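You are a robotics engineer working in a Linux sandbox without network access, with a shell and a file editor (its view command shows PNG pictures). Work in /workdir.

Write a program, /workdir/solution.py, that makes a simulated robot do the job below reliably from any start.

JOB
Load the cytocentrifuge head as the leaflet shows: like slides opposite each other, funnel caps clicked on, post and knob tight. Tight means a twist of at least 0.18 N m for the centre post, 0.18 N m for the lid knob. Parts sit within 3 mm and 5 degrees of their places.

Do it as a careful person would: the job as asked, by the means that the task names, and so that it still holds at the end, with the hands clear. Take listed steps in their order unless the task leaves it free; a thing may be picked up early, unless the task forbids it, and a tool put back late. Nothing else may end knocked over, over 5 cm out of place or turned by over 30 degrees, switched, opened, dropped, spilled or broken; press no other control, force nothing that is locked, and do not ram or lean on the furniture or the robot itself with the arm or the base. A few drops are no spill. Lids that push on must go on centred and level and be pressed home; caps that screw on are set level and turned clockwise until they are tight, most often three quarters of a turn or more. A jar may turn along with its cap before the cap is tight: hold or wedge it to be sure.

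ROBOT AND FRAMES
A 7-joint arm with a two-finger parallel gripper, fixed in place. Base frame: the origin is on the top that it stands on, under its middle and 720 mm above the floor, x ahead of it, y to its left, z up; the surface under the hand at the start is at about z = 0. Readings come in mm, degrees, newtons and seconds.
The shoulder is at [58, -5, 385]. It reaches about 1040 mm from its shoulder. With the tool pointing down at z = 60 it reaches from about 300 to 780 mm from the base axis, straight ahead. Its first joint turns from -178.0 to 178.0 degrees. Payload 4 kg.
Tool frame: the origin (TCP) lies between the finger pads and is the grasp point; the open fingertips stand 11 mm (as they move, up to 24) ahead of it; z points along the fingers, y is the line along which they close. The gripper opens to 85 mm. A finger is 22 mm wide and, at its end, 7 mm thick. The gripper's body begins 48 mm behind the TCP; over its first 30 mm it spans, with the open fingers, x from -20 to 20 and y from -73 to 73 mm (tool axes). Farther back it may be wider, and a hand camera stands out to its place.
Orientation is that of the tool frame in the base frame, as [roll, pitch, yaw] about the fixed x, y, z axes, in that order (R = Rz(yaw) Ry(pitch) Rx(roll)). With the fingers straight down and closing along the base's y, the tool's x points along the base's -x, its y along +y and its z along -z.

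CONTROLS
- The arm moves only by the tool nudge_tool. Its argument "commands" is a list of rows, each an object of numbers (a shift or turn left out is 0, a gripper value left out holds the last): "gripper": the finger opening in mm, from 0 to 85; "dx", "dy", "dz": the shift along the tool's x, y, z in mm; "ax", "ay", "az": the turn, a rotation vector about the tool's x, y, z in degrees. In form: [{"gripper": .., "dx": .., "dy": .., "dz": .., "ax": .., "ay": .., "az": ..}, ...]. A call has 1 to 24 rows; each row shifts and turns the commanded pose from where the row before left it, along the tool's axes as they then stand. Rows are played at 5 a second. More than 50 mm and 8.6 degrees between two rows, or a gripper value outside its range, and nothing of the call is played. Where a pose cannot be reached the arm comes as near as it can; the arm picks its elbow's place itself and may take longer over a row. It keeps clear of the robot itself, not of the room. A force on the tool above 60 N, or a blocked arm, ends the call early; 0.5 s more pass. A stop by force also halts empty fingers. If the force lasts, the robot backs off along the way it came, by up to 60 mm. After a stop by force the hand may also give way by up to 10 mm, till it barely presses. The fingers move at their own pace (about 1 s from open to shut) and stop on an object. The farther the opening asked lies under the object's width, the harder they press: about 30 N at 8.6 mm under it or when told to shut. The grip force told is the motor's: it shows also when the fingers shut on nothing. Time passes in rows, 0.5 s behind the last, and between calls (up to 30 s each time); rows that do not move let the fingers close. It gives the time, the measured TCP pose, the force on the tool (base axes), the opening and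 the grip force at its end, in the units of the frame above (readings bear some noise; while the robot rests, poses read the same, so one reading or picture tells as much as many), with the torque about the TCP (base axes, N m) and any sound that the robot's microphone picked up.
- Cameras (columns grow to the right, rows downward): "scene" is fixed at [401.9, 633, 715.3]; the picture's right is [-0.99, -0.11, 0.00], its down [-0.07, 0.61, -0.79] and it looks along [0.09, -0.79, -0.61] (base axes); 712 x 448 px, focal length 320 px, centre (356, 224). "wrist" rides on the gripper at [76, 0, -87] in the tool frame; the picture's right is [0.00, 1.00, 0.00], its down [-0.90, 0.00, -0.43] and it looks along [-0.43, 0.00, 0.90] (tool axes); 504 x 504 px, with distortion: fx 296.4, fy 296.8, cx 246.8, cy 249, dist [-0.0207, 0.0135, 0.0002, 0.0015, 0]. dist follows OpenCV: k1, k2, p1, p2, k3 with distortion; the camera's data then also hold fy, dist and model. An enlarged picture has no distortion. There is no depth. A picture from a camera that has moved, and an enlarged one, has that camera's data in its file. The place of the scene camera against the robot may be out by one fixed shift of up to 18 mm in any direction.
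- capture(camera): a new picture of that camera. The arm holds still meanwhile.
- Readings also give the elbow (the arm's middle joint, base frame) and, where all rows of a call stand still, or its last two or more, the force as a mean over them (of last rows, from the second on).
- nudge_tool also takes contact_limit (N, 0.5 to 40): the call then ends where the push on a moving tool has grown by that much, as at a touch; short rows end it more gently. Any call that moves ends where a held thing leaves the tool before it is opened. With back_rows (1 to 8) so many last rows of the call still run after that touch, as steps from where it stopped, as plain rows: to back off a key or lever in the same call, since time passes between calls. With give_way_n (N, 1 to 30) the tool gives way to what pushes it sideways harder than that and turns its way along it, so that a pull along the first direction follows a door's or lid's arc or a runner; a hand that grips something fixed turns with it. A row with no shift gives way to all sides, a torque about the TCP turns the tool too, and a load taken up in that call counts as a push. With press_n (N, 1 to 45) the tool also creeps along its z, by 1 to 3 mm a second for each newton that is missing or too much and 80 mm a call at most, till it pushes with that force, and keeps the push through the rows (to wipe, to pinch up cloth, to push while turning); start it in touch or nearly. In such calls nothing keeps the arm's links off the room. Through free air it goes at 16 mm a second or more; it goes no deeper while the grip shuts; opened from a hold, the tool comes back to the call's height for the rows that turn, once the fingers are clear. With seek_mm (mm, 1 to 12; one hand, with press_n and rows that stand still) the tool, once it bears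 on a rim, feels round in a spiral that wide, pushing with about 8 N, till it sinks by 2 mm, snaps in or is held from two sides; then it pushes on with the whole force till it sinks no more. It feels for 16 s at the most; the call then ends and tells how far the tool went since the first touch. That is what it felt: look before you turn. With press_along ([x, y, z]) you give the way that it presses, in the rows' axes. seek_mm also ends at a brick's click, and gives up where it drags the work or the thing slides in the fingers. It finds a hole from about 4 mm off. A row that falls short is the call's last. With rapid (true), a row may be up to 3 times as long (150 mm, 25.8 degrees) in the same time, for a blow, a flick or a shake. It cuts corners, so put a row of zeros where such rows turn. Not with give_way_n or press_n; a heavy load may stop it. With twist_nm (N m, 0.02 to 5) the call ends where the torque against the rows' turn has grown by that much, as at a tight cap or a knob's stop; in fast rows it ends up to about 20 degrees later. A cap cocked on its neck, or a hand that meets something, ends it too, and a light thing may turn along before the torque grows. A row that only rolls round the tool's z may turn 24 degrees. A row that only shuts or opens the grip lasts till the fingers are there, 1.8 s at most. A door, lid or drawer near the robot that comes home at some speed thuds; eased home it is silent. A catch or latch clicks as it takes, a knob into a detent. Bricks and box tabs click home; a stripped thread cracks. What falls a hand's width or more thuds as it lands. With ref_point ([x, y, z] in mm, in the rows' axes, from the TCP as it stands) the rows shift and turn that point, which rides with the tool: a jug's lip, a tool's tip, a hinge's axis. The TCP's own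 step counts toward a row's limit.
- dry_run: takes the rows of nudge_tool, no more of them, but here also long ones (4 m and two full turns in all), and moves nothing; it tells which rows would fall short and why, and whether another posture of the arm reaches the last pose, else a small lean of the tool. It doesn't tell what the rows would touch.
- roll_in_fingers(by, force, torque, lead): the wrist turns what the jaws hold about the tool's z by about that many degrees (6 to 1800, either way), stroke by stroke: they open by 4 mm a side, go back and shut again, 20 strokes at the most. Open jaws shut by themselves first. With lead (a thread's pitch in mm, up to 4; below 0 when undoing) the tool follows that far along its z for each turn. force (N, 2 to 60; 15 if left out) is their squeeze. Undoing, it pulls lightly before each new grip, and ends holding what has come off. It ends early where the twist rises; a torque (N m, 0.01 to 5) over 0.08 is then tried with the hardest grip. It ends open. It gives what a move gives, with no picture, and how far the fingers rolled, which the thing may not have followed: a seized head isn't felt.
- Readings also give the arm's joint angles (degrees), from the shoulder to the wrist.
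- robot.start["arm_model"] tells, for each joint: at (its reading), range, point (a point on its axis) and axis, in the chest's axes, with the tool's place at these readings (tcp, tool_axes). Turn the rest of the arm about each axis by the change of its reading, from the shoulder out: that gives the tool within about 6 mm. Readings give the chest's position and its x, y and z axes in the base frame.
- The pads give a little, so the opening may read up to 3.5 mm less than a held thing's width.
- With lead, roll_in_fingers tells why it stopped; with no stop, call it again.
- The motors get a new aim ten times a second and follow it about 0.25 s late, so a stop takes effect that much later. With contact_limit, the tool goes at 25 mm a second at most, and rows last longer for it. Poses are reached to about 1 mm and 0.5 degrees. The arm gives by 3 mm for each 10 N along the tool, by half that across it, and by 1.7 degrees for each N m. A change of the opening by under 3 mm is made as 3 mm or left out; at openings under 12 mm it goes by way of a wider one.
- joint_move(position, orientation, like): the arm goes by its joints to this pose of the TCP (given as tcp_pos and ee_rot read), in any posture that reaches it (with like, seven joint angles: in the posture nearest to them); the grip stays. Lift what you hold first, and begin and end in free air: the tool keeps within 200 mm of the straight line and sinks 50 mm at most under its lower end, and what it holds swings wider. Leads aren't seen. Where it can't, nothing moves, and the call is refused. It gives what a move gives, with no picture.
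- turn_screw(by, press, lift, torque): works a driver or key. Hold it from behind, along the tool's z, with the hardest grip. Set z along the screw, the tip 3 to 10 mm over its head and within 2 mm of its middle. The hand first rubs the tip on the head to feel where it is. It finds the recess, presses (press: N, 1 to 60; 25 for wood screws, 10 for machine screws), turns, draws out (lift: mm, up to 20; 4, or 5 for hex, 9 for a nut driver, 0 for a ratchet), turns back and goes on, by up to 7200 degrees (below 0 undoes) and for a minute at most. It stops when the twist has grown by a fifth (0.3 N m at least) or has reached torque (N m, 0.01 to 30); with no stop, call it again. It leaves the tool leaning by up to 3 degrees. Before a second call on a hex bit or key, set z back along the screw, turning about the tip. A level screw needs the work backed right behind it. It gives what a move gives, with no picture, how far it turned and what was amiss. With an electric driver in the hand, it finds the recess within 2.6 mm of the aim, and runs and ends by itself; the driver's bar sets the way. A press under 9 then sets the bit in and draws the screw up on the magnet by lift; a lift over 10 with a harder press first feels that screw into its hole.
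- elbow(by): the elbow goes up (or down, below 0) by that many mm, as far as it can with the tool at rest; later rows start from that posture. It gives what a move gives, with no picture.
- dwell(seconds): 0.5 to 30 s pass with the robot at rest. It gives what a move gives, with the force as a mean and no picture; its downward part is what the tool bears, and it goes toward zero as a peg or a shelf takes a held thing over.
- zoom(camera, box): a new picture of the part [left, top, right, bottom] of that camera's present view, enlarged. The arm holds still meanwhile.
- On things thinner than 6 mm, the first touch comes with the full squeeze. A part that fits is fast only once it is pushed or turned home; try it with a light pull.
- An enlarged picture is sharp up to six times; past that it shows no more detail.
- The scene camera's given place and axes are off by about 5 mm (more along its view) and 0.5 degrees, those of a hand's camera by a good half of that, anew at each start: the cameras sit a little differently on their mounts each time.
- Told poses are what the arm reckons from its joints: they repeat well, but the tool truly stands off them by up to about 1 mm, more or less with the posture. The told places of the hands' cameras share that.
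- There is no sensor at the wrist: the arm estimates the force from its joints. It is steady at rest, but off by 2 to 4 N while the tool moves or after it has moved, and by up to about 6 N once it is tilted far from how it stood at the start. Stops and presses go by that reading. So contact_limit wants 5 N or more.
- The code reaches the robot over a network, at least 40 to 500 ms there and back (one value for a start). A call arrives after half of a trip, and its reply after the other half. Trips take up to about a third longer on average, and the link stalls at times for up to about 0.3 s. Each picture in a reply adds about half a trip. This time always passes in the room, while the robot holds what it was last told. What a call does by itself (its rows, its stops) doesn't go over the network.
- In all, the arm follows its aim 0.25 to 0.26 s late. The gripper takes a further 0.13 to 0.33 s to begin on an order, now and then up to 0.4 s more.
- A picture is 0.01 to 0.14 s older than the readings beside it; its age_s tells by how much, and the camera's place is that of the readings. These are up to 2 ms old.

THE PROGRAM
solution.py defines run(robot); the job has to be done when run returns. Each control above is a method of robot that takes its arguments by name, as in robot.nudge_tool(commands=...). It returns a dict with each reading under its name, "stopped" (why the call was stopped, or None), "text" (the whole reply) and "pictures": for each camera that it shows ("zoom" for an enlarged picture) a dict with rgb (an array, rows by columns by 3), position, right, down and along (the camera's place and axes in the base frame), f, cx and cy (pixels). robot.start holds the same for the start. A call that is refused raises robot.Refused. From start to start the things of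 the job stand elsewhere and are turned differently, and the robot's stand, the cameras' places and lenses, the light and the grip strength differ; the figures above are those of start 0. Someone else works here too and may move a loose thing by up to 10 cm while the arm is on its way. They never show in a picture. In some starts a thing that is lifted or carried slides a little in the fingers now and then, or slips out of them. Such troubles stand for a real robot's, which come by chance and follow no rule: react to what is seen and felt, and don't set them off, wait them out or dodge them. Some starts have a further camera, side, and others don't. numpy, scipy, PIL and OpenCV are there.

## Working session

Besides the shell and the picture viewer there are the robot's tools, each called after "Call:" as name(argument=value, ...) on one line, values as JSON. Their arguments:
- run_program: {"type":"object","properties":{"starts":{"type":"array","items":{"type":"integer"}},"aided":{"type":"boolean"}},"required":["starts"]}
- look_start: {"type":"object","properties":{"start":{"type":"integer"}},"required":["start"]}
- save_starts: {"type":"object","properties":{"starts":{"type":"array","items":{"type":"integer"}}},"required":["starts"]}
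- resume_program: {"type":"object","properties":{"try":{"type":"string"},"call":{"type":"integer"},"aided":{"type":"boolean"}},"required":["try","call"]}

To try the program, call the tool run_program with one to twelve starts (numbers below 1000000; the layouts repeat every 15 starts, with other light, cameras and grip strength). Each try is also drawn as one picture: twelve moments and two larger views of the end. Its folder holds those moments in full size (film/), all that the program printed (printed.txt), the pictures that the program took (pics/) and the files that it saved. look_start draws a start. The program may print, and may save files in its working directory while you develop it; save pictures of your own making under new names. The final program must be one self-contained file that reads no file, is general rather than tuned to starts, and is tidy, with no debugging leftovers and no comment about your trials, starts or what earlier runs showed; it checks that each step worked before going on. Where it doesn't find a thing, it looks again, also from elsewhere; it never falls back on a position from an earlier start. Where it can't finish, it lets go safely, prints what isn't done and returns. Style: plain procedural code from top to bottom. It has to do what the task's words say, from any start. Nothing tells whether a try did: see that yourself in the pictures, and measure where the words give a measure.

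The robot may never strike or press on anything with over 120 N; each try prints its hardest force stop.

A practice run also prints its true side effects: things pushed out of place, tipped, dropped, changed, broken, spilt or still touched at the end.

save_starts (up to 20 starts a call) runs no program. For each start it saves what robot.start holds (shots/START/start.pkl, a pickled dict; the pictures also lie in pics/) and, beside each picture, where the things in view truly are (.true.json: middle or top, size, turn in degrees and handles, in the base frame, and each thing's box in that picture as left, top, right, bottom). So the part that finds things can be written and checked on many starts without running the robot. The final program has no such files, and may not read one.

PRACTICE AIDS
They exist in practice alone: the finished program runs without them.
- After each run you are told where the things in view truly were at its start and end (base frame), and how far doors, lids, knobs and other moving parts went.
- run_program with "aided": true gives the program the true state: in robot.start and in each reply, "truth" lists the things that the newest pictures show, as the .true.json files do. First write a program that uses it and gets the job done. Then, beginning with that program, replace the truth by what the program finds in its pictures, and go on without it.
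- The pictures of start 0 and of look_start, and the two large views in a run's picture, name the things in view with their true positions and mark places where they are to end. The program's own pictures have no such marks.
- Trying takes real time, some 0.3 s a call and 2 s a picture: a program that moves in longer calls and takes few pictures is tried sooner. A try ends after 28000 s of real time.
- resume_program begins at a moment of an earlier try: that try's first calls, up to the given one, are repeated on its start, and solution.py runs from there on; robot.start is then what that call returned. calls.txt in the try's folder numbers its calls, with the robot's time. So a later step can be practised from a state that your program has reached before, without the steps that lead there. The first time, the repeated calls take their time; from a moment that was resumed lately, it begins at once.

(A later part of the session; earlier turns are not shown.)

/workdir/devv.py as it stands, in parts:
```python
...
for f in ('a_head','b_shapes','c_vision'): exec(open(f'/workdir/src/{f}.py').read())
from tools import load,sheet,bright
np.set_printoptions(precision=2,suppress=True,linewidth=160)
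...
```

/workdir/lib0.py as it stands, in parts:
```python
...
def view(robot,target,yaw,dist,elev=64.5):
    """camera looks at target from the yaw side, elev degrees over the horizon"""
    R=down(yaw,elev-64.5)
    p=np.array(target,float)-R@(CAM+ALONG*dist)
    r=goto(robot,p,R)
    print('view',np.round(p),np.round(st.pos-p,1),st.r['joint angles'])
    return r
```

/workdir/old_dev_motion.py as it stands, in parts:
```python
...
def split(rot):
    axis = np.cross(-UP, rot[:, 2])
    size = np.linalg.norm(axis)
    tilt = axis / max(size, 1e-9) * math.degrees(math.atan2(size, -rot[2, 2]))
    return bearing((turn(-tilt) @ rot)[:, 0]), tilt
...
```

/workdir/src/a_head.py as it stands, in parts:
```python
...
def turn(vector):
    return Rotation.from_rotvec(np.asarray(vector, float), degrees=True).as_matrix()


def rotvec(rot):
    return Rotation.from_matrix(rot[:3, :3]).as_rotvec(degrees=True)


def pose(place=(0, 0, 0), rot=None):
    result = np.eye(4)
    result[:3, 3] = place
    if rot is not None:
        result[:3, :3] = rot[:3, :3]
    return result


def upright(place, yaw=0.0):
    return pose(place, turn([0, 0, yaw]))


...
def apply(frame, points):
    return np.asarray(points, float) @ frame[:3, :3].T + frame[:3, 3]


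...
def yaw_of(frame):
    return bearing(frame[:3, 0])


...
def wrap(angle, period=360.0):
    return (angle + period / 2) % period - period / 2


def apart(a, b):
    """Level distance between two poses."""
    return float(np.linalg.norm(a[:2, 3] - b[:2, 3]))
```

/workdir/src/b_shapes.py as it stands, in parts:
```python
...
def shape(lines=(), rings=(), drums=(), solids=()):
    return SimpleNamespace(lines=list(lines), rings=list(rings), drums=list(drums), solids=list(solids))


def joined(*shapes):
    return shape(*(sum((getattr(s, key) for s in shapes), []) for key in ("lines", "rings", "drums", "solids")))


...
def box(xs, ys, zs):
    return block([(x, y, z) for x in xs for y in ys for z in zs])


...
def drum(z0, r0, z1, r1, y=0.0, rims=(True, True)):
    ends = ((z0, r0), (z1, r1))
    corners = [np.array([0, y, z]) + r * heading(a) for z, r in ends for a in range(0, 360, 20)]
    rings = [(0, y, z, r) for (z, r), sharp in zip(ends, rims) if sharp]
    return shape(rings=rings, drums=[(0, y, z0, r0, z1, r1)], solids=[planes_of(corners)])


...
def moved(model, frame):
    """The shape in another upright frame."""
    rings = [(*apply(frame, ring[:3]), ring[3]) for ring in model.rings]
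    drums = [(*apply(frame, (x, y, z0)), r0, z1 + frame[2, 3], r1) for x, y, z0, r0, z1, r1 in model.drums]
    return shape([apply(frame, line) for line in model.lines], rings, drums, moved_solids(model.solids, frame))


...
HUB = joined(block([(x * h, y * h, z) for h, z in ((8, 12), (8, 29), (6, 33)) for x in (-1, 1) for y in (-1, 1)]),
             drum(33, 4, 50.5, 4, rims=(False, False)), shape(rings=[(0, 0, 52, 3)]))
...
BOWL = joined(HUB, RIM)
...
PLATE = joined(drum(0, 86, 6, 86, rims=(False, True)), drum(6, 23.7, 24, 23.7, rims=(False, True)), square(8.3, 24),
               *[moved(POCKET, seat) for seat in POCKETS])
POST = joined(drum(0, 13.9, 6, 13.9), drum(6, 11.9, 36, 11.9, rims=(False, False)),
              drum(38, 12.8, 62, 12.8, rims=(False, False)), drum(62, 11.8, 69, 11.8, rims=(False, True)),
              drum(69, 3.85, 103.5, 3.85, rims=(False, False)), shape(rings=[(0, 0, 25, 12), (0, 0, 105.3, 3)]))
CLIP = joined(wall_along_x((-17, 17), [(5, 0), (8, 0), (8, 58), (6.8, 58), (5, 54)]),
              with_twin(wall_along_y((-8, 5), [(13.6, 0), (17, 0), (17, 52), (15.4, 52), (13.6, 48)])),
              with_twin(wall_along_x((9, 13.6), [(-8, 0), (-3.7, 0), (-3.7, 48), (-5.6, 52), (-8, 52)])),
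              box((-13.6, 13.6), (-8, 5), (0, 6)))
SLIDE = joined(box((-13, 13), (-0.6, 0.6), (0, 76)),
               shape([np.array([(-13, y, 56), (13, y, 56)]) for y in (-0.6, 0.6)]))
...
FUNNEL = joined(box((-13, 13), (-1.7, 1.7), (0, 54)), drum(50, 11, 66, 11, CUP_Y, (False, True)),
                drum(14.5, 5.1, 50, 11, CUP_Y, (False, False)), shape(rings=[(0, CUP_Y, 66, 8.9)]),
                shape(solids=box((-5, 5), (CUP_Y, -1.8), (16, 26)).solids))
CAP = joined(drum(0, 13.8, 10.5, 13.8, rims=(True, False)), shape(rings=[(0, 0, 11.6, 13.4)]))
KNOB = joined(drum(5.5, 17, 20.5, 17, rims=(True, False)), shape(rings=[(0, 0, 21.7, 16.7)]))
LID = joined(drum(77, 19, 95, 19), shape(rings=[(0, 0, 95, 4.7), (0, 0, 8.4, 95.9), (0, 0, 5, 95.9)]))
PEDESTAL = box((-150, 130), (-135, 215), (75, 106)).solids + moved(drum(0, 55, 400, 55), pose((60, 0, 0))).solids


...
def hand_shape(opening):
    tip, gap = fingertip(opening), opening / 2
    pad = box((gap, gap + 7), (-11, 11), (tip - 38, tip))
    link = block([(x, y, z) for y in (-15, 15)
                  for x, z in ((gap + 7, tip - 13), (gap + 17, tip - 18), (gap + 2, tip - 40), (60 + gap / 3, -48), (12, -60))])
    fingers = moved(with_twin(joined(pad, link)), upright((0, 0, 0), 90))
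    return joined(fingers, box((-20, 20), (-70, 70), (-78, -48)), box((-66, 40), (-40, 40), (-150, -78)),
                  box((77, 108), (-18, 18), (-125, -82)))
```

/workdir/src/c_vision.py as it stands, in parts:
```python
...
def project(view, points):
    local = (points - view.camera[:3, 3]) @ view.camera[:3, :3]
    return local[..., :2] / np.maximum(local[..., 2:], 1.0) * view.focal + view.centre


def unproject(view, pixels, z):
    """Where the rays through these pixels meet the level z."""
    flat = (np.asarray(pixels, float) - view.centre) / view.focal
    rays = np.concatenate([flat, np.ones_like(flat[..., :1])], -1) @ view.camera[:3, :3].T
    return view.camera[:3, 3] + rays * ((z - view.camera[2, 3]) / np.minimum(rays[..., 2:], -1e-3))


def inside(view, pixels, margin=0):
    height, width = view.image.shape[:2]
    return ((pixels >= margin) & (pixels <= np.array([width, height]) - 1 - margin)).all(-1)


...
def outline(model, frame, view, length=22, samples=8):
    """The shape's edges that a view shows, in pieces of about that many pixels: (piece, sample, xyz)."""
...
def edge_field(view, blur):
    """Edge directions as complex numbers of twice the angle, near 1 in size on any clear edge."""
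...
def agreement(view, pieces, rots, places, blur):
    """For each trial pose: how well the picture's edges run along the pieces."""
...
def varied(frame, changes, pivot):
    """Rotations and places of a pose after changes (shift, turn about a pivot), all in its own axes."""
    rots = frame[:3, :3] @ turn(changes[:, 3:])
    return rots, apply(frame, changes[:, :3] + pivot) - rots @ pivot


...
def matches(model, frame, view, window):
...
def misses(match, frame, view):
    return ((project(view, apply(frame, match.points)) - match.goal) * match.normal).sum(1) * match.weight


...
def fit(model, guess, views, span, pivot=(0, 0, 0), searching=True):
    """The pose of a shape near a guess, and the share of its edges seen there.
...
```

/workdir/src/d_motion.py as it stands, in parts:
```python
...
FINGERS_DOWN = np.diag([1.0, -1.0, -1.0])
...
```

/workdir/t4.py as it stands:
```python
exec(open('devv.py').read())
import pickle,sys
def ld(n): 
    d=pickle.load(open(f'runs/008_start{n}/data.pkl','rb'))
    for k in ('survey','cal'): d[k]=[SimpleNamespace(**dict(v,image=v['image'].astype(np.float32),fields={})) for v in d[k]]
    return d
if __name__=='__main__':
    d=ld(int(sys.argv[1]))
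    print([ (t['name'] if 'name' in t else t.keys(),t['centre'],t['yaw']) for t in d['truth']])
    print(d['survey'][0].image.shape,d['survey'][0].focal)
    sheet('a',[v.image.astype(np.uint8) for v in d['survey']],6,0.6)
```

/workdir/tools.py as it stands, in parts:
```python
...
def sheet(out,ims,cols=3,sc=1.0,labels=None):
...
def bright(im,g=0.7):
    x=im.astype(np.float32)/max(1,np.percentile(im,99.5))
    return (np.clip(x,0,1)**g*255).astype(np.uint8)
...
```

View /workdir/v/a.png

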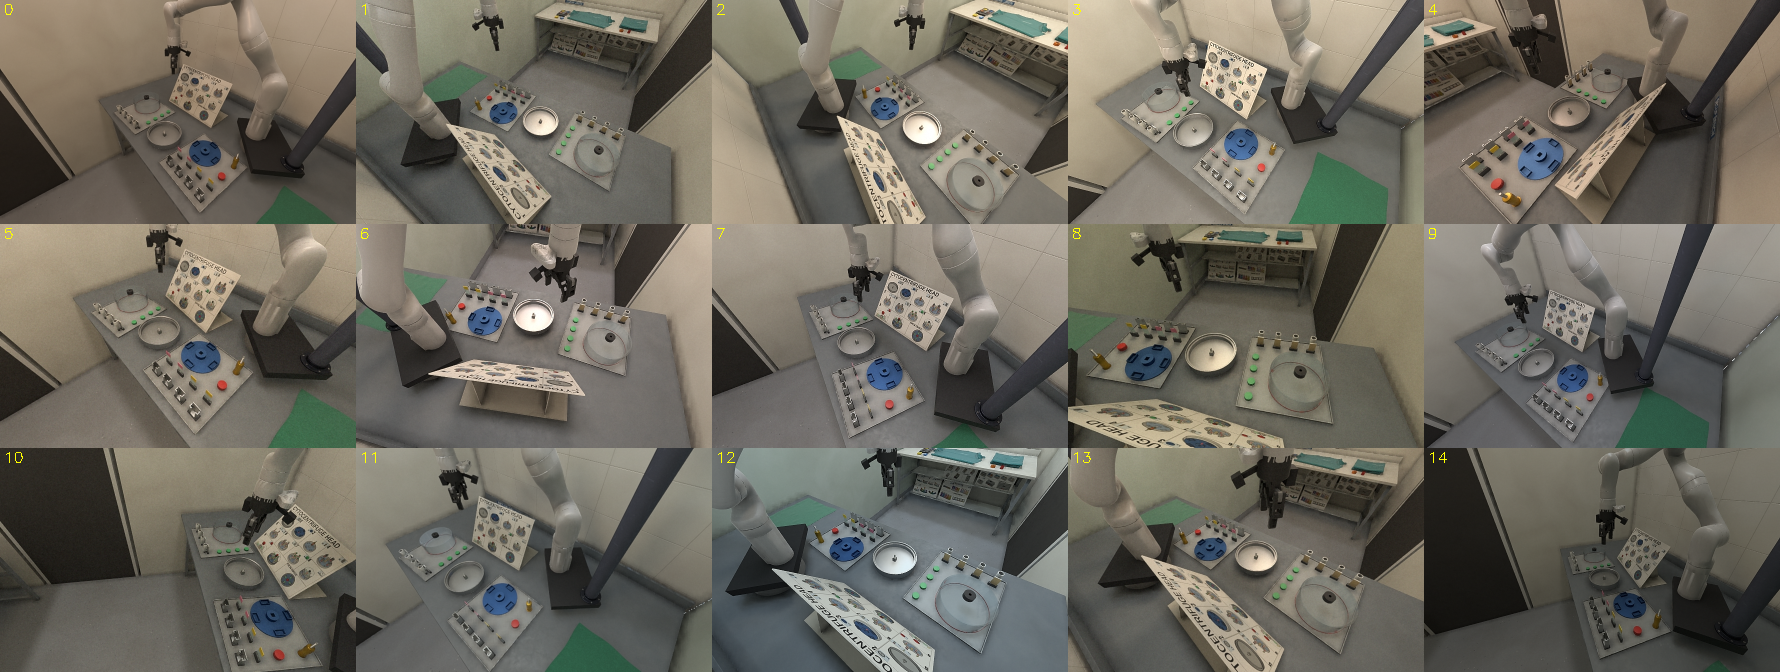

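```bash
cd /workdir && cat > src/e_finding.py <<'E'


# ---------------------------------------------------------------- finding the things
# A kind has a model, the angle after which it looks the same again (0 if round), the level of its
# most telling edges, its hues, and how the fingers take it: their opening, the width that they meet,
# and the height of their tips over its foot.

TRAY_TOP = 4.0


def kind(name, model, count, period, level, hues=(), opening=0, width=0, tip=0, holder=None):
    resting = joined(model, shape(solids=holder.solids)) if holder else model
    return SimpleNamespace(name=name, model=model, resting=resting, count=count, period=period, level=level,
                           hues=hues, opening=opening, width=width, tip=tip)


KINDS = {k.name: k for k in (
    kind("bowl", BOWL, 1, 90, 40.5),
    kind("plate", PLATE, 1, 90, 18, (215,), 68, 47.4, 9),
    kind("post", POST, 1, 0, 69, (44,), 45, 25.5, 45),
    kind("clip", CLIP, 4, 360, 55, (), 52, 34, 34, box((-20, 20), (-11, 11), (0, 7))),
    kind("slide", SLIDE, 4, 180, 76, (-12, 47), 42, 26, 61, box((-16, 16), (-5, 5), (0, 25))),
    kind("funnel", FUNNEL, 4, 360, 66, (), 40, 22, 52.5, box((-16, 16), (-5, 5), (0, 14))),
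    kind("cap", CAP, 4, 0, 11.6, (134,), 44, 28, 1.5),
    kind("lid", LID, 1, 0, 95, (), 60, 38, 80),
    kind("knob", KNOB, 1, 0, 21.7, (3,), 54, 34, 8))}

world = SimpleNamespace()


def foot_level(of_kind):
    return 0.0 if of_kind.name == "bowl" else TRAY_TOP


def white_of(views):
    pixels = np.concatenate([view.image[::8, ::8].reshape(-1, 3) for view in views]) + 1
    return np.median(pixels / pixels.mean(1, keepdims=True), 0)


def hue_mask(image, hue):
    hsv = cv2.cvtColor((image / world.white / 255).astype(np.float32), cv2.COLOR_RGB2HSV)
    return (np.abs(wrap(hsv[..., 0] - hue)) < 16) & (hsv[..., 1] > 0.25) & (hsv[..., 2] > 0.08)


def templates(of_kind):
    """For each trial yaw: a filter that answers to the edges on the kind's level, at one pixel a mm."""
    above = SimpleNamespace(camera=pose((0, 0, 5000), FINGERS_DOWN), focal=5000, centre=np.full(2, 200.0),
                            image=np.zeros((400, 400)), solids=[])
    pieces = outline(of_kind.model, np.eye(4), above, 2, 2)
    pieces = pieces[(np.abs(pieces[..., 2] - of_kind.level) < 4).all(1)] @ np.array([1, 1j, 0])
    centred = np.allclose(np.abs(pieces - pieces.mean()), np.abs(pieces[0, 0] - pieces.mean()), atol=3.5)
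    half = int(np.abs(pieces).max()) + 2
    result = []
    for yaw in range(0, of_kind.period or 1, 10):
        turned = pieces * np.exp(1j * math.radians(yaw))
        middle, along = turned.mean(1), turned[:, 1] - turned[:, 0]
        kernel = np.zeros((2 * half + 1, 2 * half + 1), complex)
        np.add.at(kernel, (middle.imag.round().astype(int) + half, middle.real.round().astype(int) + half),
                  -(along / np.abs(along)) ** 2 / len(along))
        result.append((yaw, kernel.real.astype(np.float32), kernel.imag.astype(np.float32)))
    return result
E
python3 - <<'E'
exec(open('/workdir/devv.py').read().replace("from tools","import sys;sys.path.insert(0,'/workdir')\nfrom tools"))
import time
a=np.random.rand(550,550).astype(np.float32)
for k in (41,65,205):
    t=time.time(); cv2.filter2D(a,-1,np.random.rand(k,k).astype(np.float32)); print(k,time.time()-t)
E
```

```text
41 0.022489547729492188
65 0.019258737564086914
205 0.02599811553955078
```

```bash
cd /workdir && python3 - <<'E'
import cv2,numpy as np,time
a=np.random.rand(440,440,2).astype(np.float32)
for k in (31,55,165):
    t=time.time()
    for i in range(10): cv2.matchTemplate(a,np.random.rand(k,k,2).astype(np.float32),cv2.TM_CCORR)
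    print(k,(time.time()-t)/10)
print(cv2.__version__,cv2.getNumThreads())
E
```

```text
31 0.013427042961120605
55 0.01612074375152588
165 0.010596585273742676
4.12.0 2
```

```bash
cd /workdir && python3 - <<'E'
s=open('src/e_finding.py').read()
s=s[:s.index('def templates(')]
s+='''def templates(of_kind):
    """The middle of the edges on the kind's level, and for each trial yaw a filter that answers to them."""
    above = SimpleNamespace(camera=pose((0, 0, 5000), FINGERS_DOWN), focal=5000, centre=np.full(2, 200.0),
                            image=np.zeros((400, 400)), solids=[])
    pieces = outline(of_kind.model, np.eye(4), above, 2, 2)
    pieces = pieces[(np.abs(pieces[..., 2] - of_kind.level) < 4).all(1)] @ np.array([1, 1j, 0])
    middle = pieces.mean()
    half = int(np.abs(pieces - middle).max() / MAP_STEP) + 2
    filters = {}
    for yaw in range(0, 1 if of_kind.name in ("bowl", "funnel") else of_kind.period or 1, 15):
        turned = (pieces - middle) * np.exp(1j * math.radians(yaw)) / MAP_STEP
        at, along = turned.mean(1) + half * (1 + 1j), turned[:, 1] - turned[:, 0]
        kernel = np.zeros((2 * half + 1, 2 * half + 1), complex)
        np.add.at(kernel, (at.imag.round().astype(int), at.real.round().astype(int)), -(along / abs(along)) ** 2 / len(at))
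        filters[yaw] = np.dstack([kernel.real, kernel.imag]).astype(np.float32)
    return np.array([middle.real, middle.imag, of_kind.level]), filters


def sightings(of_kind, filters, view):
    """Places where a view, laid flat on the kind's level, shows its edges and colour: (score, place, yaw)."""
    level = foot_level(of_kind) + of_kind.level
    height, width = view.image.shape[:2]
    corners = unproject(view, [(0, 0), (width, 0), (0, height), (width, height)], level)
    low, high = corners.min(0).clip(-100, None), corners.max(0).clip(None, 1100)
    low[1], high[1] = max(corners[:, 1].min(), -750), min(corners[:, 1].max(), 750)
    if (high - low)[:2].min() < 30:
        return []
    grid = np.dstack(np.meshgrid(np.arange(low[0], high[0], MAP_STEP), np.arange(low[1], high[1], MAP_STEP), level))
    pixels = project(view, grid).astype(np.float32)
    flat = SimpleNamespace(image=cv2.remap(view.image, pixels, None, cv2.INTER_LINEAR, borderMode=cv2.BORDER_REFLECT), fields={})
    shown = inside(view, pixels, 2)
    field = edge_field(flat, 1) * shown
    if of_kind.hues:
        coloured = sum(hue_mask(flat.image, hue) for hue in of_kind.hues) * shown
        shown = cv2.blur(coloured.astype(np.float32), (17, 17) if of_kind.name != "slide" else (5, 5)) > 0.2
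    if not shown.any():
        return []
    half = len(filters[0]) // 2
    field = np.pad(np.dstack([field.real, field.imag]).astype(np.float32), ((half, half), (half, half), (0, 0)))
    answers = np.array([cv2.matchTemplate(field, kernel, cv2.TM_CCORR) for kernel in filters.values()])
    score = answers.max(0) * shown
    peaks = np.argwhere((score == cv2.dilate(score, np.ones((15, 15)))) & (score > 0.12))
    return [(score[r, c], grid[r, c], list(filters)[answers[:, r, c].argmax()]) for r, c in peaks]


def best_views(views, point, count):
    """The views that look most steeply down on a point."""
    showing = [view for view in views if inside(view, project(view, point), 10)]
    return sorted(showing, key=lambda view: np.linalg.norm(view.camera[:2, 3] - point[:2]))[:count]


def detect(of_kind, views, count, taken=()):
    """Up to so many standing things of a kind, the surest first, away from the poses that are taken."""
    middle, filters = templates(of_kind)
    seen = sorted((s for view in views for s in sightings(of_kind, filters, view)), key=lambda s: -s[0])
    tried, found = [], []
    for score, place, yaw in seen:
        if len(tried) >= 2 * count + 4 or sum(share > 0.75 for share, _ in found) >= count:
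            break
        if any(np.linalg.norm(place - other) < 12 for other in tried) or any(apart(pose(place), other) < 30 for other in taken):
            continue
        tried.append(place)
        fits = []
        yaws = {"bowl": (-22, 22), "funnel": range(0, 360, 60), "clip": (yaw, yaw + 180)}.get(of_kind.name, (yaw,))
        for trial in yaws:
            guess = upright(place, trial) @ pose(-middle)
            span = (7, 7, 2, 0, 0, 30 if of_kind.name in ("bowl", "funnel") else 12 * bool(of_kind.period))
            fits.append(fit(of_kind.resting, guess, best_views(views, place, 2), span, middle)[::-1])
        share, frame = max(fits, key=lambda f: f[0])
        if share > 0.5:
            found.append((share, frame))
    result = []
    for share, frame in sorted(found, key=lambda f: -f[0]):
        if all(apart(frame, other) > 24 for other, _ in result):
            result.append((frame, share))
    return result[:count]
'''
s=s.replace("TRAY_TOP = 4.0\n","TRAY_TOP = 4.0\nMAP_STEP = 1.25\n")
open('src/e_finding.py','w').write(s)
E
cat > t7.py <<'E'
exec(open('t4.py').read().split("if __name__")[0])
for f in ('d_motion','e_finding'): exec(open(f'src/{f}.py').read())
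import time
N={'bowl':'rotor bowl','plate':'carrier plate','clip':'slide clip','slide':'cell slide','funnel':'sample funnel','cap':'funnel cap','lid':'rotor lid'}
for n in map(int,sys.argv[1:]):
    d=ld(n); world.white=white_of(d['survey']); print('start',n)
    for k in KINDS.values():
        t=time.time(); r=detect(k,d['survey'],k.count); out=[]
        for f,s in r:
            c=apply(f,(0,-14.3*(k.name=='funnel'),0)); T=[t for t in d['truth'] if t['name']==N.get(k.name)]
            T=[t for t in T if np.linalg.norm(np.array(t['centre'][:2])-c[:2])<25]
            out.append('%.2f '%s+('(%.0f %.0f y%.0f)'%(*(c[:2]-T[0]['centre'][:2]),wrap(yaw_of(f)-T[0]['yaw'],k.period or 1)) if T else '@%.0f,%.0f y%.0f'%(*c[:2],yaw_of(f))))
        print('  ',k.name,'%.1fs'%(time.time()-t),' | '.join(out))
E
python3 t7.py 4 6
```

```text
start 4
   bowl 5.0s 0.80 (-4 -3 y-12)
   plate 7.9s 0.65 (-3 -4 y-0)
   post 0.8s 0.85 @651,316 y0
   clip 9.0s 0.94 (-1 -2 y2) | 0.85 (-1 -0 y2) | 0.67 @694,70 y46 | 0.65 @524,231 y44
   slide 4.2s 1.00 @164,63 y137 | 0.83 (0 -2 y-1) | 0.67 @106,77 y164 | 0.56 @211,14 y117
   funnel 4.7s 0.95 (-3 0 y-6) | 0.93 (-5 -1 y14) | 0.81 (-2 -2 y1) | 0.79 (-5 -0 y-10)
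   cap 1.5s 1.00 @340,-156 y0 | 0.88 (-6 0 y0) | 0.84 @302,-117 y0 | 0.81 @263,-77 y0
   lid 4.0s 0.74 (-5 -0 y0)
   knob 1.4s 0.94 @717,247 y0
start 6
   bowl 2.5s 0.94 (-1 -0 y24)
   plate 3.0s 0.88 (-0 -1 y0)
   post 1.5s 0.80 @143,130 y0
   clip 10.5s 0.74 @435,167 y-41 | 0.64 @663,-353 y-135 | 0.58 @341,318 y133 | 0.55 (-9 19 y-7)
   slide 5.3s 0.95 @170,147 y56 | 0.72 @144,130 y163 | 0.64 @679,-226 y24 | 0.56 @190,79 y125
   funnel 4.6s 0.87 (-1 2 y-0) | 0.83 (-3 0 y-1) | 0.81 (-2 1 y1) | 0.78 (-0 1 y1)
   cap 1.2s 0.92 (-1 -0 y0) | 0.86 @542,-287 y0 | 0.83 @631,-216 y0 | 0.77 @586,-251 y0
   lid 1.2s 0.96 (-1 0 y0)
   knob 1.0s 1.00 @212,195 y0
```

```bash
cd /workdir && cat > t8.py <<'E'
exec(open('t7.py').read().split("N={")[0])
ims=[]
for n in map(int,sys.argv[2:]):
    d=ld(n); world.white=white_of(d['survey']); k=KINDS[sys.argv[1]]
    m,F=templates(k); seen=sorted(((*s,i) for i,v in enumerate(d['survey']) for s in sightings(k,F,v)),key=lambda s:-s[0])
    T=[t for t in d['truth'] if t['name']=={'clip':'slide clip','slide':'cell slide'}[k.name]]
    print(n,m,len(seen))
    for t in T:
        print('  ',t['centre'],[(r,round(float(s[0]),2),s[2],s[3]) for r,s in enumerate(seen) if np.linalg.norm(s[1][:2]-t['centre'][:2])<9][:4])
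        p=np.array(t['centre'])+[0,0,15]
        for v in best_views(d['survey'],p,2):
            u,w=project(v,p).round().astype(int); ims.append(bright(cv2.getRectSubPix(v.image.astype(np.uint8),(90,90),(int(u),int(w)))))
    print('  top',[(round(float(s[0]),2),s[1][:2].round()) for s in seen[:6]])
sheet('a',ims,8,2.2)
E
python3 t8.py clip 4 6 12
```

```text
4 [-0.    2.12 55.  ] 1870
   [672.0, 0.0, 33.0] []
   [721.0, 49.0, 33.0] [(3, 0.64, 45, 2), (110, 0.5, 45, 3)]
   [771.0, 99.0, 33.0] [(17, 0.59, 45, 2), (28, 0.57, 45, 5)]
   [820.0, 148.0, 33.0] [(20, 0.58, 45, 2)]
  top [(0.7, array([511., 148.])), (0.66, array([519., 237.])), (0.66, array([792., 180.])), (0.64, array([717.,  48.])), (0.62, array([793., 160.])), (0.62, array([687.,  78.]))]
6 [-0.    2.12 55.  ] 2303
   [462.0, 142.0, 33.0] [(39, 0.61, 135, 7), (54, 0.59, 135, 8), (267, 0.49, 135, 17)]
   [414.0, 193.0, 33.0] [(22, 0.63, 135, 7), (29, 0.62, 135, 17), (112, 0.54, 135, 8), (120, 0.54, 135, 14)]
   [366.0, 244.0, 33.0] [(33, 0.61, 135, 7), (46, 0.6, 135, 17), (116, 0.54, 315, 8), (242, 0.5, 315, 14)]
   [319.0, 295.0, 33.0] [(37, 0.61, 135, 6), (40, 0.61, 135, 17), (48, 0.59, 135, 7), (212, 0.5, 135, 14)]
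  top [(0.7, array([339.,  66.])), (0.69, array([242.,  69.])), (0.68, array([332.,  37.])), (0.68, array([440., 170.])), (0.68, array([334., 309.])), (0.67, array([393., 219.]))]
12 [-0.    2.12 55.  ] 2165
   [488.0, 164.0, 33.0] [(118, 0.52, 135, 8), (269, 0.49, 135, 7)]
   [445.0, 219.0, 33.0] [(37, 0.58, 135, 7), (502, 0.46, 315, 8), (2087, 0.2, 120, 17)]
   [401.0, 273.0, 33.0] [(113, 0.53, 135, 7), (230, 0.49, 315, 8)]
   [357.0, 328.0, 33.0] [(85, 0.54, 135, 6), (179, 0.5, 135, 7), (851, 0.43, 135, 8), (1935, 0.29, 135, 12)]
  top [(0.74, array([ 670., -350.])), (0.73, array([ 671., -350.])), (0.66, array([365.,  93.])), (0.66, array([269., 103.])), (0.65, array([ 785., -157.])), (0.65, array([ 671., -331.]))]
```

View /workdir/v/a.png

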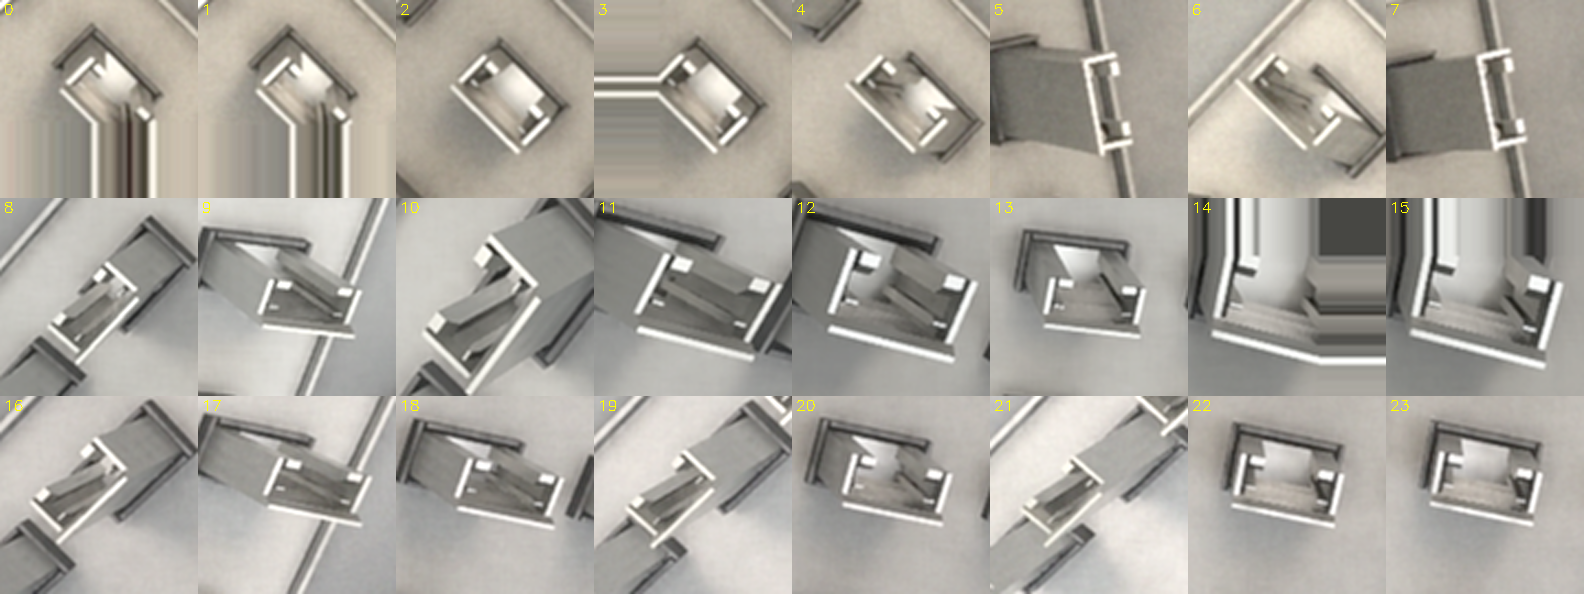

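```bash
cd /workdir && python3 - <<'E'
s=open('src/c_vision.py').read()
s+='''

def mount_error_from(sights, frame):
    """How the camera truly sits, and the pose of one upright thing, from its matches in several views."""
    def unpack(values):
        return pose(values[:3], turn(values[3:6])), frame @ upright(values[6:9], values[9])

    def residuals(values):
        error, trial = unpack(values)
        for match in sights:
            match.view.camera = match.view.told @ error
        return np.concatenate([misses(m, trial, m.view) for m in sights] + [values / (3, 3, 3, 0.4, 0.4, 0.4, 50, 50, 0.1, 50)])

    return unpack(least_squares(residuals, np.zeros(10), loss="soft_l1", f_scale=1.5).x)
'''
open('src/c_vision.py','w').write(s)
s=open('src/e_finding.py').read()
s=s[:s.index('def detect(')]
s+='''def rough_score(model, guess, views):
    """How well the views bear out a whole shape within a few mm of a guess."""
    steps = np.array([(x, y, 0, 0, 0, a) for x in (-2, 0, 2) for y in (-2, 0, 2) for a in (-5, 0, 5)])
    rots, places = varied(guess, steps, np.zeros(3))
    outlines = [outline(model, guess, view, 10, 2) for view in views]
    total = sum(agreement(view, pieces, rots, places, 1) for view, pieces in zip(views, outlines))
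    return np.max(total) / (10 + sum(map(len, outlines)))


def hue_of(of_kind, frame, views):
    """Which of the kind's hues the views show just under its level, if any."""
    spots = apply(frame, [(x, 0, of_kind.level - z) for x in (-8, -4, 0, 4, 8) for z in (3, 7, 11)])
    pixels = [project(view, spots).astype(np.float32)[None] for view in views]
    colours = np.concatenate([cv2.remap(view.image, at, None, cv2.INTER_LINEAR) for view, at in zip(views, pixels)])
    share, hue = max((hue_mask(colours, hue).mean(), hue) for hue in of_kind.hues)
    return hue if share > 0.45 else None


def detect(of_kind, views, count, taken=()):
    """Up to so many standing things of a kind, the surest first, away from the poses that are taken."""
    middle, filters = templates(of_kind)
    seen = sorted((s for view in views for s in sightings(of_kind, filters, view)), key=lambda s: -s[0])
    guesses = []
    for _, place, yaw in [s for s in seen if all(apart(pose(s[1]), other) > 30 for other in taken)][:250]:
        near = best_views(views, place, 3)
        yaws = {"bowl": (-30, 0, 30), "funnel": range(0, 360, 20), "clip": (yaw, yaw + 180)}.get(of_kind.name, (yaw,))
        if near and all(np.linalg.norm(place - g[1]) > 3 for g in guesses) and len(guesses) * len(yaws) < 400:
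            trials = [upright(place, trial) @ pose(-middle) for trial in yaws]
            scores = [rough_score(of_kind.resting, trial, near) for trial in trials]
            guesses.append((max(scores), place, trials[np.argmax(scores)], near))
    found, tries = [], 0
    for _, place, guess, near in sorted(guesses, key=lambda g: -g[0]):
        if tries >= 2 * count + 4 or sum(thing.share > 0.75 for thing in found) >= count:
            break
        if any(apart(guess, thing.frame) < 24 and thing.share > 0.7 for thing in found):
            continue
        tries += 1
        frame, share = fit(of_kind.resting, guess, near, (5, 5, 2, 0, 0, 20 * bool(of_kind.period)), middle)
        hue = hue_of(of_kind, frame, near) if of_kind.hues else 0
        if share > 0.5 and hue is not None:
            found.append(SimpleNamespace(kind=of_kind, frame=frame, share=share, hue=hue, placed=False))
    found.sort(key=lambda thing: -thing.share)
    return [thing for i, thing in enumerate(found) if all(apart(thing.frame, other.frame) > 24 for other in found[:i])][:count]
'''
open('src/e_finding.py','w').write(s)
E
cat > t7.py <<'E'
exec(open('t4.py').read().split("if __name__")[0])
for f in ('d_motion','e_finding'): exec(open(f'src/{f}.py').read())
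import time
def cal(d):
    b=d['truth'][0]; g=upright(np.array(b['centre'])*[1,1,0],b['yaw']); S=[]
    for v,m in zip(d['cal'],[BOWL]+[HUB]*4):
        f,s=fit(m,g,[v],(7,7,3,0,0,4))
        if s<0.6: return
        S.append(matches(m,f,v,3))
    e,f=mount_error_from(S,g); print('  mount',e[:3,3],rotvec(e),'bowl',f[:3,3]-g[:3,3],'rms',[round(float(np.std(misses(m,f,m.view))),1) for m in S])
    for v in d['survey']: v.camera=v.told@e
N={'bowl':'rotor bowl','plate':'carrier plate','clip':'slide clip','slide':'cell slide','funnel':'sample funnel','cap':'funnel cap','lid':'rotor lid'}
for n in map(int,sys.argv[1:]):
    d=ld(n); world.white=white_of(d['survey']); print('start',n); taken=[]
    for k in [KINDS[n] for n in 'bowl plate post knob cap lid funnel slide clip'.split()]:
        t=time.time(); r=detect(k,d['survey'],k.count,taken); out=[]
        for th in r:
            f=th.frame; taken.append(f)
            c=apply(f,(0,-14.3*(k.name=='funnel'),0)); T=[t for t in d['truth'] if t['name']==N.get(k.name)]
            T=[t for t in T if np.linalg.norm(np.array(t['centre'][:2])-c[:2])<25]
            out.append('%.2f '%th.share+('(%.0f %.0f y%.0f)'%(*(c[:2]-T[0]['centre'][:2]),wrap(yaw_of(f)-T[0]['yaw'],k.period or 1)) if T else '@%.0f,%.0f y%.0f'%(*c[:2],yaw_of(f))))
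        print('  ',k.name,'%.1fs'%(time.time()-t),' | '.join(out))
        if k.name=='bowl': cal(d)
E
(python3 t7.py 4 6 8 > o1.txt &  python3 t7.py 11 12 14 > o2.txt; wait); cat o1.txt o2.txt
```

```text
start 4
   bowl 8.1s 0.83 (-3 -3 y-5)
  mount [-3.82  0.06 -5.03] [0.24 0.01 0.14] bowl [ 0.02  0.6  -0.01] rms [0.1, 0.6, 0.6, 0.6, 1.3]
   plate 6.1s 
   post 1.6s 
   knob 1.5s 
   cap 1.4s 
   lid 3.0s 
   funnel 3.8s 
   slide 5.7s 
   clip 13.0s 
start 6
   bowl 9.0s 0.89 (-2 -0 y13)
  mount [ 0.51 -1.05 -0.52] [-0.01 -0.22  0.27] bowl [-0.67 -0.16  0.01] rms [0.2, 0.9, 0.4, 0.7, 1.3]
   plate 8.9s 
   post 1.8s 
   knob 1.5s 
   cap 1.5s 
   lid 3.5s 
   funnel 4.5s 
   slide 6.5s 
   clip 14.2s 
start 8
   bowl 15.5s 0.69 (-3 2 y17)
  mount [-0.03 -0.45 -4.37] [0.17 0.22 0.13] bowl [-0.04  0.46 -0.  ] rms [0.2, 0.5, 0.4, 0.2, 0.5]
   plate 9.0s 
   post 2.3s 
   knob 2.5s 
   cap 2.7s 
   lid 3.5s 
   funnel 4.9s 
   slide 5.1s 
   clip 13.1s 
start 11
   bowl 11.6s 1.00 (4 4 y17)
   plate 14.5s 0.70 (1 5 y0)
   post 4.3s 0.65 @216,186 y0
   knob 1.7s 0.97 @279,257 y0
   cap 2.0s 1.00 (5 3 y0) | 1.00 (6 2 y0) | 1.00 (6 2 y0) | 0.86 @633,-249 y0
   lid 4.3s 0.87 (6 2 y0)
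   funnel 4.3s 1.00 (5 3 y-2) | 1.00 (5 5 y-4) | 1.00 (4 4 y-2) | 1.00 (4 4 y-3)
   slide 6.8s 0.91 (1 7 y3) | 0.83 (1 7 y3) | 0.72 @444,223 y137 | 0.67 @493,178 y137
   clip 20.3s 0.90 (-0 6 y-0) | 0.82 @787,-14 y-43 | 0.74 (3 9 y-180) | 0.65 @802,-417 y-128
start 12
   bowl 10.5s 0.84 (2 -0 y-11)
  mount [-0.29  1.58  4.09] [-0.01  0.05 -0.02] bowl [0.8  0.13 0.02] rms [0.1, 0.5, 0.6, 0.6, 0.6]
   plate 7.5s 0.81 (-0 1 y-0)
   post 3.3s 0.63 @169,179 y0
   knob 1.6s 1.00 @244,238 y0
   cap 2.3s 1.00 @563,-238 y0 | 1.00 (1 0 y0) | 1.00 @608,-202 y0 | 0.83 @652,-165 y0
   lid 5.0s 0.90 (1 0 y0)
   funnel 5.7s 1.00 (1 1 y-0) | 0.98 (1 1 y-3) | 0.96 (1 1 y-2) | 0.94 (0 0 y-7)
   slide 6.9s 0.91 (-0 2 y-1) | 0.81 (0 2 y-1) | 0.76 (-0 2 y-1) | 0.76 (3 -1 y-4)
   clip 16.7s 0.86 (1 0 y-1) | 0.84 (-0 1 y-0) | 0.82 (0 1 y-1) | 0.78 (-0 1 y-2)
start 14
   bowl 8.9s 0.88 (4 2 y-7)
  mount [ 1.17  3.47 -2.74] [-0.25  0.08  0.01] bowl [ 0.69  0.34 -0.  ] rms [0.2, 0.5, 0.5, 0.4, 0.7]
   plate 7.5s 0.77 (-0 0 y-0)
   post 4.8s 0.63 @177,168 y0
   knob 1.2s 1.00 @247,233 y0
   cap 1.6s 1.00 (0 0 y0) | 1.00 @569,-247 y0 | 0.95 @610,-207 y0 | 0.83 @652,-168 y0
   lid 3.2s 0.93 (0 1 y0)
   funnel 5.1s 1.00 (0 1 y-3) | 0.98 (1 0 y-0) | 0.97 (-0 1 y-3) | 0.93 (1 0 y-1)
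   slide 5.0s 0.90 (1 1 y-0) | 0.88 (1 1 y0) | 0.81 (0 1 y1) | 0.81 (-1 2 y-4)
   clip 12.2s 0.93 (0 0 y-0) | 0.89 (-1 -0 y-0) | 0.80 @721,-436 y-137 | 0.79 (-1 1 y-0)
```

```bash
cd /workdir && tail -c 2600 src/e_finding.py && cat > t8.py <<'E'
exec(open('t7.py').read().split("N={")[0])
for n in (4,12):
    d=ld(n); world.white=white_of(d['survey'])
    v=d['survey'][12]; print(n,v.told.round(3),v.camera.round(3),sep='\n')
    cal(d); print(v.camera.round(3))
    k=KINDS['cap']; m,F=templates(k); print(len([s for v in d['survey'] for s in sightings(k,F,v)]))
    print([(t.frame[:3,3],t.share) for t in detect(k,d['survey'],4)])
E
python3 t8.py
```

```text
 0, 5)])
    rots, places = varied(guess, steps, np.zeros(3))
    outlines = [outline(model, guess, view, 10, 2) for view in views]
    total = sum(agreement(view, pieces, rots, places, 1) for view, pieces in zip(views, outlines))
    return np.max(total) / (10 + sum(map(len, outlines)))


def hue_of(of_kind, frame, views):
    """Which of the kind's hues the views show just under its level, if any."""
    spots = apply(frame, [(x, 0, of_kind.level - z) for x in (-8, -4, 0, 4, 8) for z in (3, 7, 11)])
    pixels = [project(view, spots).astype(np.float32)[None] for view in views]
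    colours = np.concatenate([cv2.remap(view.image, at, None, cv2.INTER_LINEAR) for view, at in zip(views, pixels)])
    share, hue = max((hue_mask(colours, hue).mean(), hue) for hue in of_kind.hues)
    return hue if share > 0.45 else None


def detect(of_kind, views, count, taken=()):
    """Up to so many standing things of a kind, the surest first, away from the poses that are taken."""
    middle, filters = templates(of_kind)
    seen = sorted((s for view in views for s in sightings(of_kind, filters, view)), key=lambda s: -s[0])
    guesses = []
    for _, place, yaw in [s for s in seen if all(apart(pose(s[1]), other) > 30 for other in taken)][:250]:
        near = best_views(views, place, 3)
        yaws = {"bowl": (-30, 0, 30), "funnel": range(0, 360, 20), "clip": (yaw, yaw + 180)}.get(of_kind.name, (yaw,))
        if near and all(np.linalg.norm(place - g[1]) > 3 for g in guesses) and len(guesses) * len(yaws) < 400:
            trials = [upright(place, trial) @ pose(-middle) for trial in yaws]
            scores = [rough_score(of_kind.resting, trial, near) for trial in trials]
            guesses.append((max(scores), place, trials[np.argmax(scores)], near))
    found, tries = [], 0
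    for _, place, guess, near in sorted(guesses, key=lambda g: -g[0]):
        if tries >= 2 * count + 4 or sum(thing.share > 0.75 for thing in found) >= count:
            break
        if any(apart(guess, thing.frame) < 24 and thing.share > 0.7 for thing in found):
            continue
        tries += 1
        frame, share = fit(of_kind.resting, guess, near, (5, 5, 2, 0, 0, 20 * bool(of_kind.period)), middle)
        hue = hue_of(of_kind, frame, near) if of_kind.hues else 0
        if share > 0.5 and hue is not None:
            found.append(SimpleNamespace(kind=of_kind, frame=frame, share=share, hue=hue, placed=False))
    found.sort(key=lambda thing: -thing.share)
    return [thing for i, thing in enumerate(found) if all(apart(thing.frame, other.frame) > 24 for other in found[:i])][:count]
4
[[  -0.71   -0.49   -0.51  364.9 ]
 [  -0.71    0.5     0.5  -304.8 ]
 [   0.      0.71   -0.7   390.5 ]
 [   0.      0.      0.      1.  ]]
[[  -0.71   -0.49   -0.51  364.9 ]
 [  -0.71    0.5     0.5  -304.8 ]
 [   0.      0.71   -0.7   390.5 ]
 [   0.      0.      0.      1.  ]]
  mount [-3.82  0.06 -5.03] [0.24 0.01 0.14] bowl [ 0.02  0.6  -0.01] rms [0.1, 0.6, 0.6, 0.6, 1.3]
[[  -0.71   -0.49   -0.5   370.12]
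 [  -0.7     0.5     0.5  -304.61]
 [   0.01    0.71   -0.7   394.06]
 [   0.      0.      0.      1.  ]]
63
[]
12
[[  -0.71   -0.49   -0.51  364.3 ]
 [  -0.71    0.49    0.51 -304.7 ]
 [   0.      0.71   -0.7   389.8 ]
 [   0.      0.      0.      1.  ]]
[[  -0.71   -0.49   -0.51  364.3 ]
 [  -0.71    0.49    0.51 -304.7 ]
 [   0.      0.71   -0.7   389.8 ]
 [   0.      0.      0.      1.  ]]
  mount [-0.29  1.58  4.09] [-0.01  0.05 -0.02] bowl [0.8  0.13 0.02] rms [0.1, 0.5, 0.6, 0.6, 0.6]
[[  -0.71   -0.49   -0.51  361.66]
 [  -0.71    0.49    0.5  -301.65]
 [   0.      0.71   -0.7   388.06]
 [   0.      0.      0.      1.  ]]
43
[(array([ 563.42, -237.94,    3.19]), 1.0), (array([ 695.83, -130.56,    4.07]), 1.0), (array([ 607.51, -201.79,    3.39]), 1.0), (array([ 651.91, -165.34,    4.15]), 0.8333333333333334)]
```

```bash
cd /workdir && cat > t8.py <<'E'
exec(open('t7.py').read().split("N={")[0])
for n in (4,12):
    d=ld(n); cal(d); v=d['survey'][12]
    print([round(float((p@v.camera[:,3]).max()),1) for p in v.solids])
E
python3 t8.py
```

```text
  mount [-3.82  0.06 -5.03] [0.24 0.01 0.14] bowl [ 0.02  0.6  -0.01] rms [0.1, 0.6, 0.6, 0.6, 1.3]
[67.4, 63.4, 67.4, 63.4, 58.4, 38.4, -1.4]
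  mount [-0.29  1.58  4.09] [-0.01  0.05 -0.02] bowl [0.8  0.13 0.02] rms [0.1, 0.5, 0.6, 0.6, 0.6]
[61.9, 57.9, 61.9, 57.9, 52.9, 32.9, 4.1]
```

```bash
cd /workdir && python3 - <<'E'
s=open('src/b_shapes.py').read()
s=s.replace('''box((-66, 40), (-40, 40), (-150, -78)),
                  box((77, 108), (-18, 18), (-125, -82)))''','''box((-66, 40), (-40, 40), (-150, -78)))''')
s=s.replace('''PEDESTAL = box((-150, 130), (-135, 215), (75, 106)).solids + moved(drum(0, 55, 400, 55), pose((60, 0, 0))).solids
''','''PEDESTAL = joined(box((-150, 130), (-135, 215), (75, 106)), moved(drum(0, 55, 400, 55), pose((60, 0, 0))))
CAMERA_HOUSING = box((40, 108), (-18, 18), (-125, -81))
''')
open('src/b_shapes.py','w').write(s)
s=open('t4.py').read()
s=s.replace("fields={})) for","fields={},solids=v['solids'][:6])) for")
open('t4.py','w').write(s)
E
export OMP_NUM_THREADS=1 OPENBLAS_NUM_THREADS=1; (python3 t7.py 4 6 > o1.txt &  python3 t7.py 8 > o2.txt; wait); cat o1.txt o2.txt
```

```text
start 4
   bowl 7.4s 0.83 (-3 -3 y-5)
  mount [-3.82  0.06 -5.03] [0.24 0.01 0.14] bowl [ 0.02  0.6  -0.01] rms [0.1, 0.6, 0.6, 0.6, 1.3]
   plate 4.8s 0.78 (0 -0 y-0)
   post 1.5s 0.83 @651,319 y0
   knob 1.6s 1.00 @718,252 y0
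   cap 2.4s 1.00 @346,-157 y0 | 1.00 @306,-116 y0 | 1.00 @266,-75 y0 | 0.93 (0 -1 y0)
   lid 4.1s 0.82 (0 -1 y0)
   funnel 6.6s 0.98 (-0 -1 y2) | 0.95 (0 -0 y-6) | 0.95 (-0 -1 y2) | 0.93 (0 -0 y-3)
   slide 5.9s 1.00 (0 -0 y-1) | 1.00 (1 -0 y-1) | 0.75 (2 0 y-3)
   clip 15.7s 1.00 (-0 2 y0) | 0.95 (-1 1 y-0) | 0.79 (1 1 y1) | 0.75 @685,-36 y-137
start 6
   bowl 10.6s 0.89 (-2 -0 y13)
  mount [ 0.51 -1.05 -0.52] [-0.01 -0.22  0.27] bowl [-0.67 -0.16  0.01] rms [0.2, 0.9, 0.4, 0.7, 1.3]
   plate 10.4s 0.80 (-0 0 y-0)
   post 2.0s 0.81 @143,132 y0
   knob 1.4s 1.00 @213,197 y0
   cap 2.2s 1.00 @542,-287 y0 | 1.00 (0 1 y0) | 0.95 @587,-252 y0 | 0.83 @631,-216 y0
   lid 4.1s 0.95 (1 0 y0)
   funnel 3.8s 1.00 (0 0 y4) | 1.00 (-1 1 y-0) | 1.00 (-0 1 y2) | 1.00 (0 1 y-1)
   slide 4.8s 1.00 (-0 0 y-1) | 0.95 (0 1 y1) | 0.91 (1 -1 y0) | 0.90 (-0 0 y-0)
   clip 14.0s 0.92 (-1 -0 y-1) | 0.85 (-0 -0 y-1) | 0.84 (-0 0 y-0) | 0.83 (-1 0 y-0)
start 8
   bowl 10.4s 0.69 (-3 2 y17)
  mount [-0.03 -0.45 -4.37] [0.17 0.22 0.13] bowl [-0.04  0.46 -0.  ] rms [0.2, 0.5, 0.4, 0.2, 0.5]
   plate 16.4s 0.74 (1 1 y0)
   post 3.6s 0.62 @181,161 y0
   knob 1.5s 1.00 @247,230 y0
   cap 2.3s 1.00 @571,-247 y0 | 1.00 @611,-206 y0 | 0.83 @650,-166 y0 | 0.67 (-0 1 y0)
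   lid 3.1s 0.92 (1 1 y0)
   funnel 6.2s 0.98 (0 1 y1) | 0.98 (0 0 y2) | 0.98 (-1 1 y-3) | 0.93 (-0 1 y-14)
   slide 7.6s 0.89 (-0 0 y0) | 0.83 (-0 2 y1) | 0.77 (0 2 y-0)
   clip 14.6s 0.97 (-0 1 y0) | 0.84 (0 0 y-1) | 0.79 (-0 0 y-1) | 0.79 (-1 -0 y-1)
```

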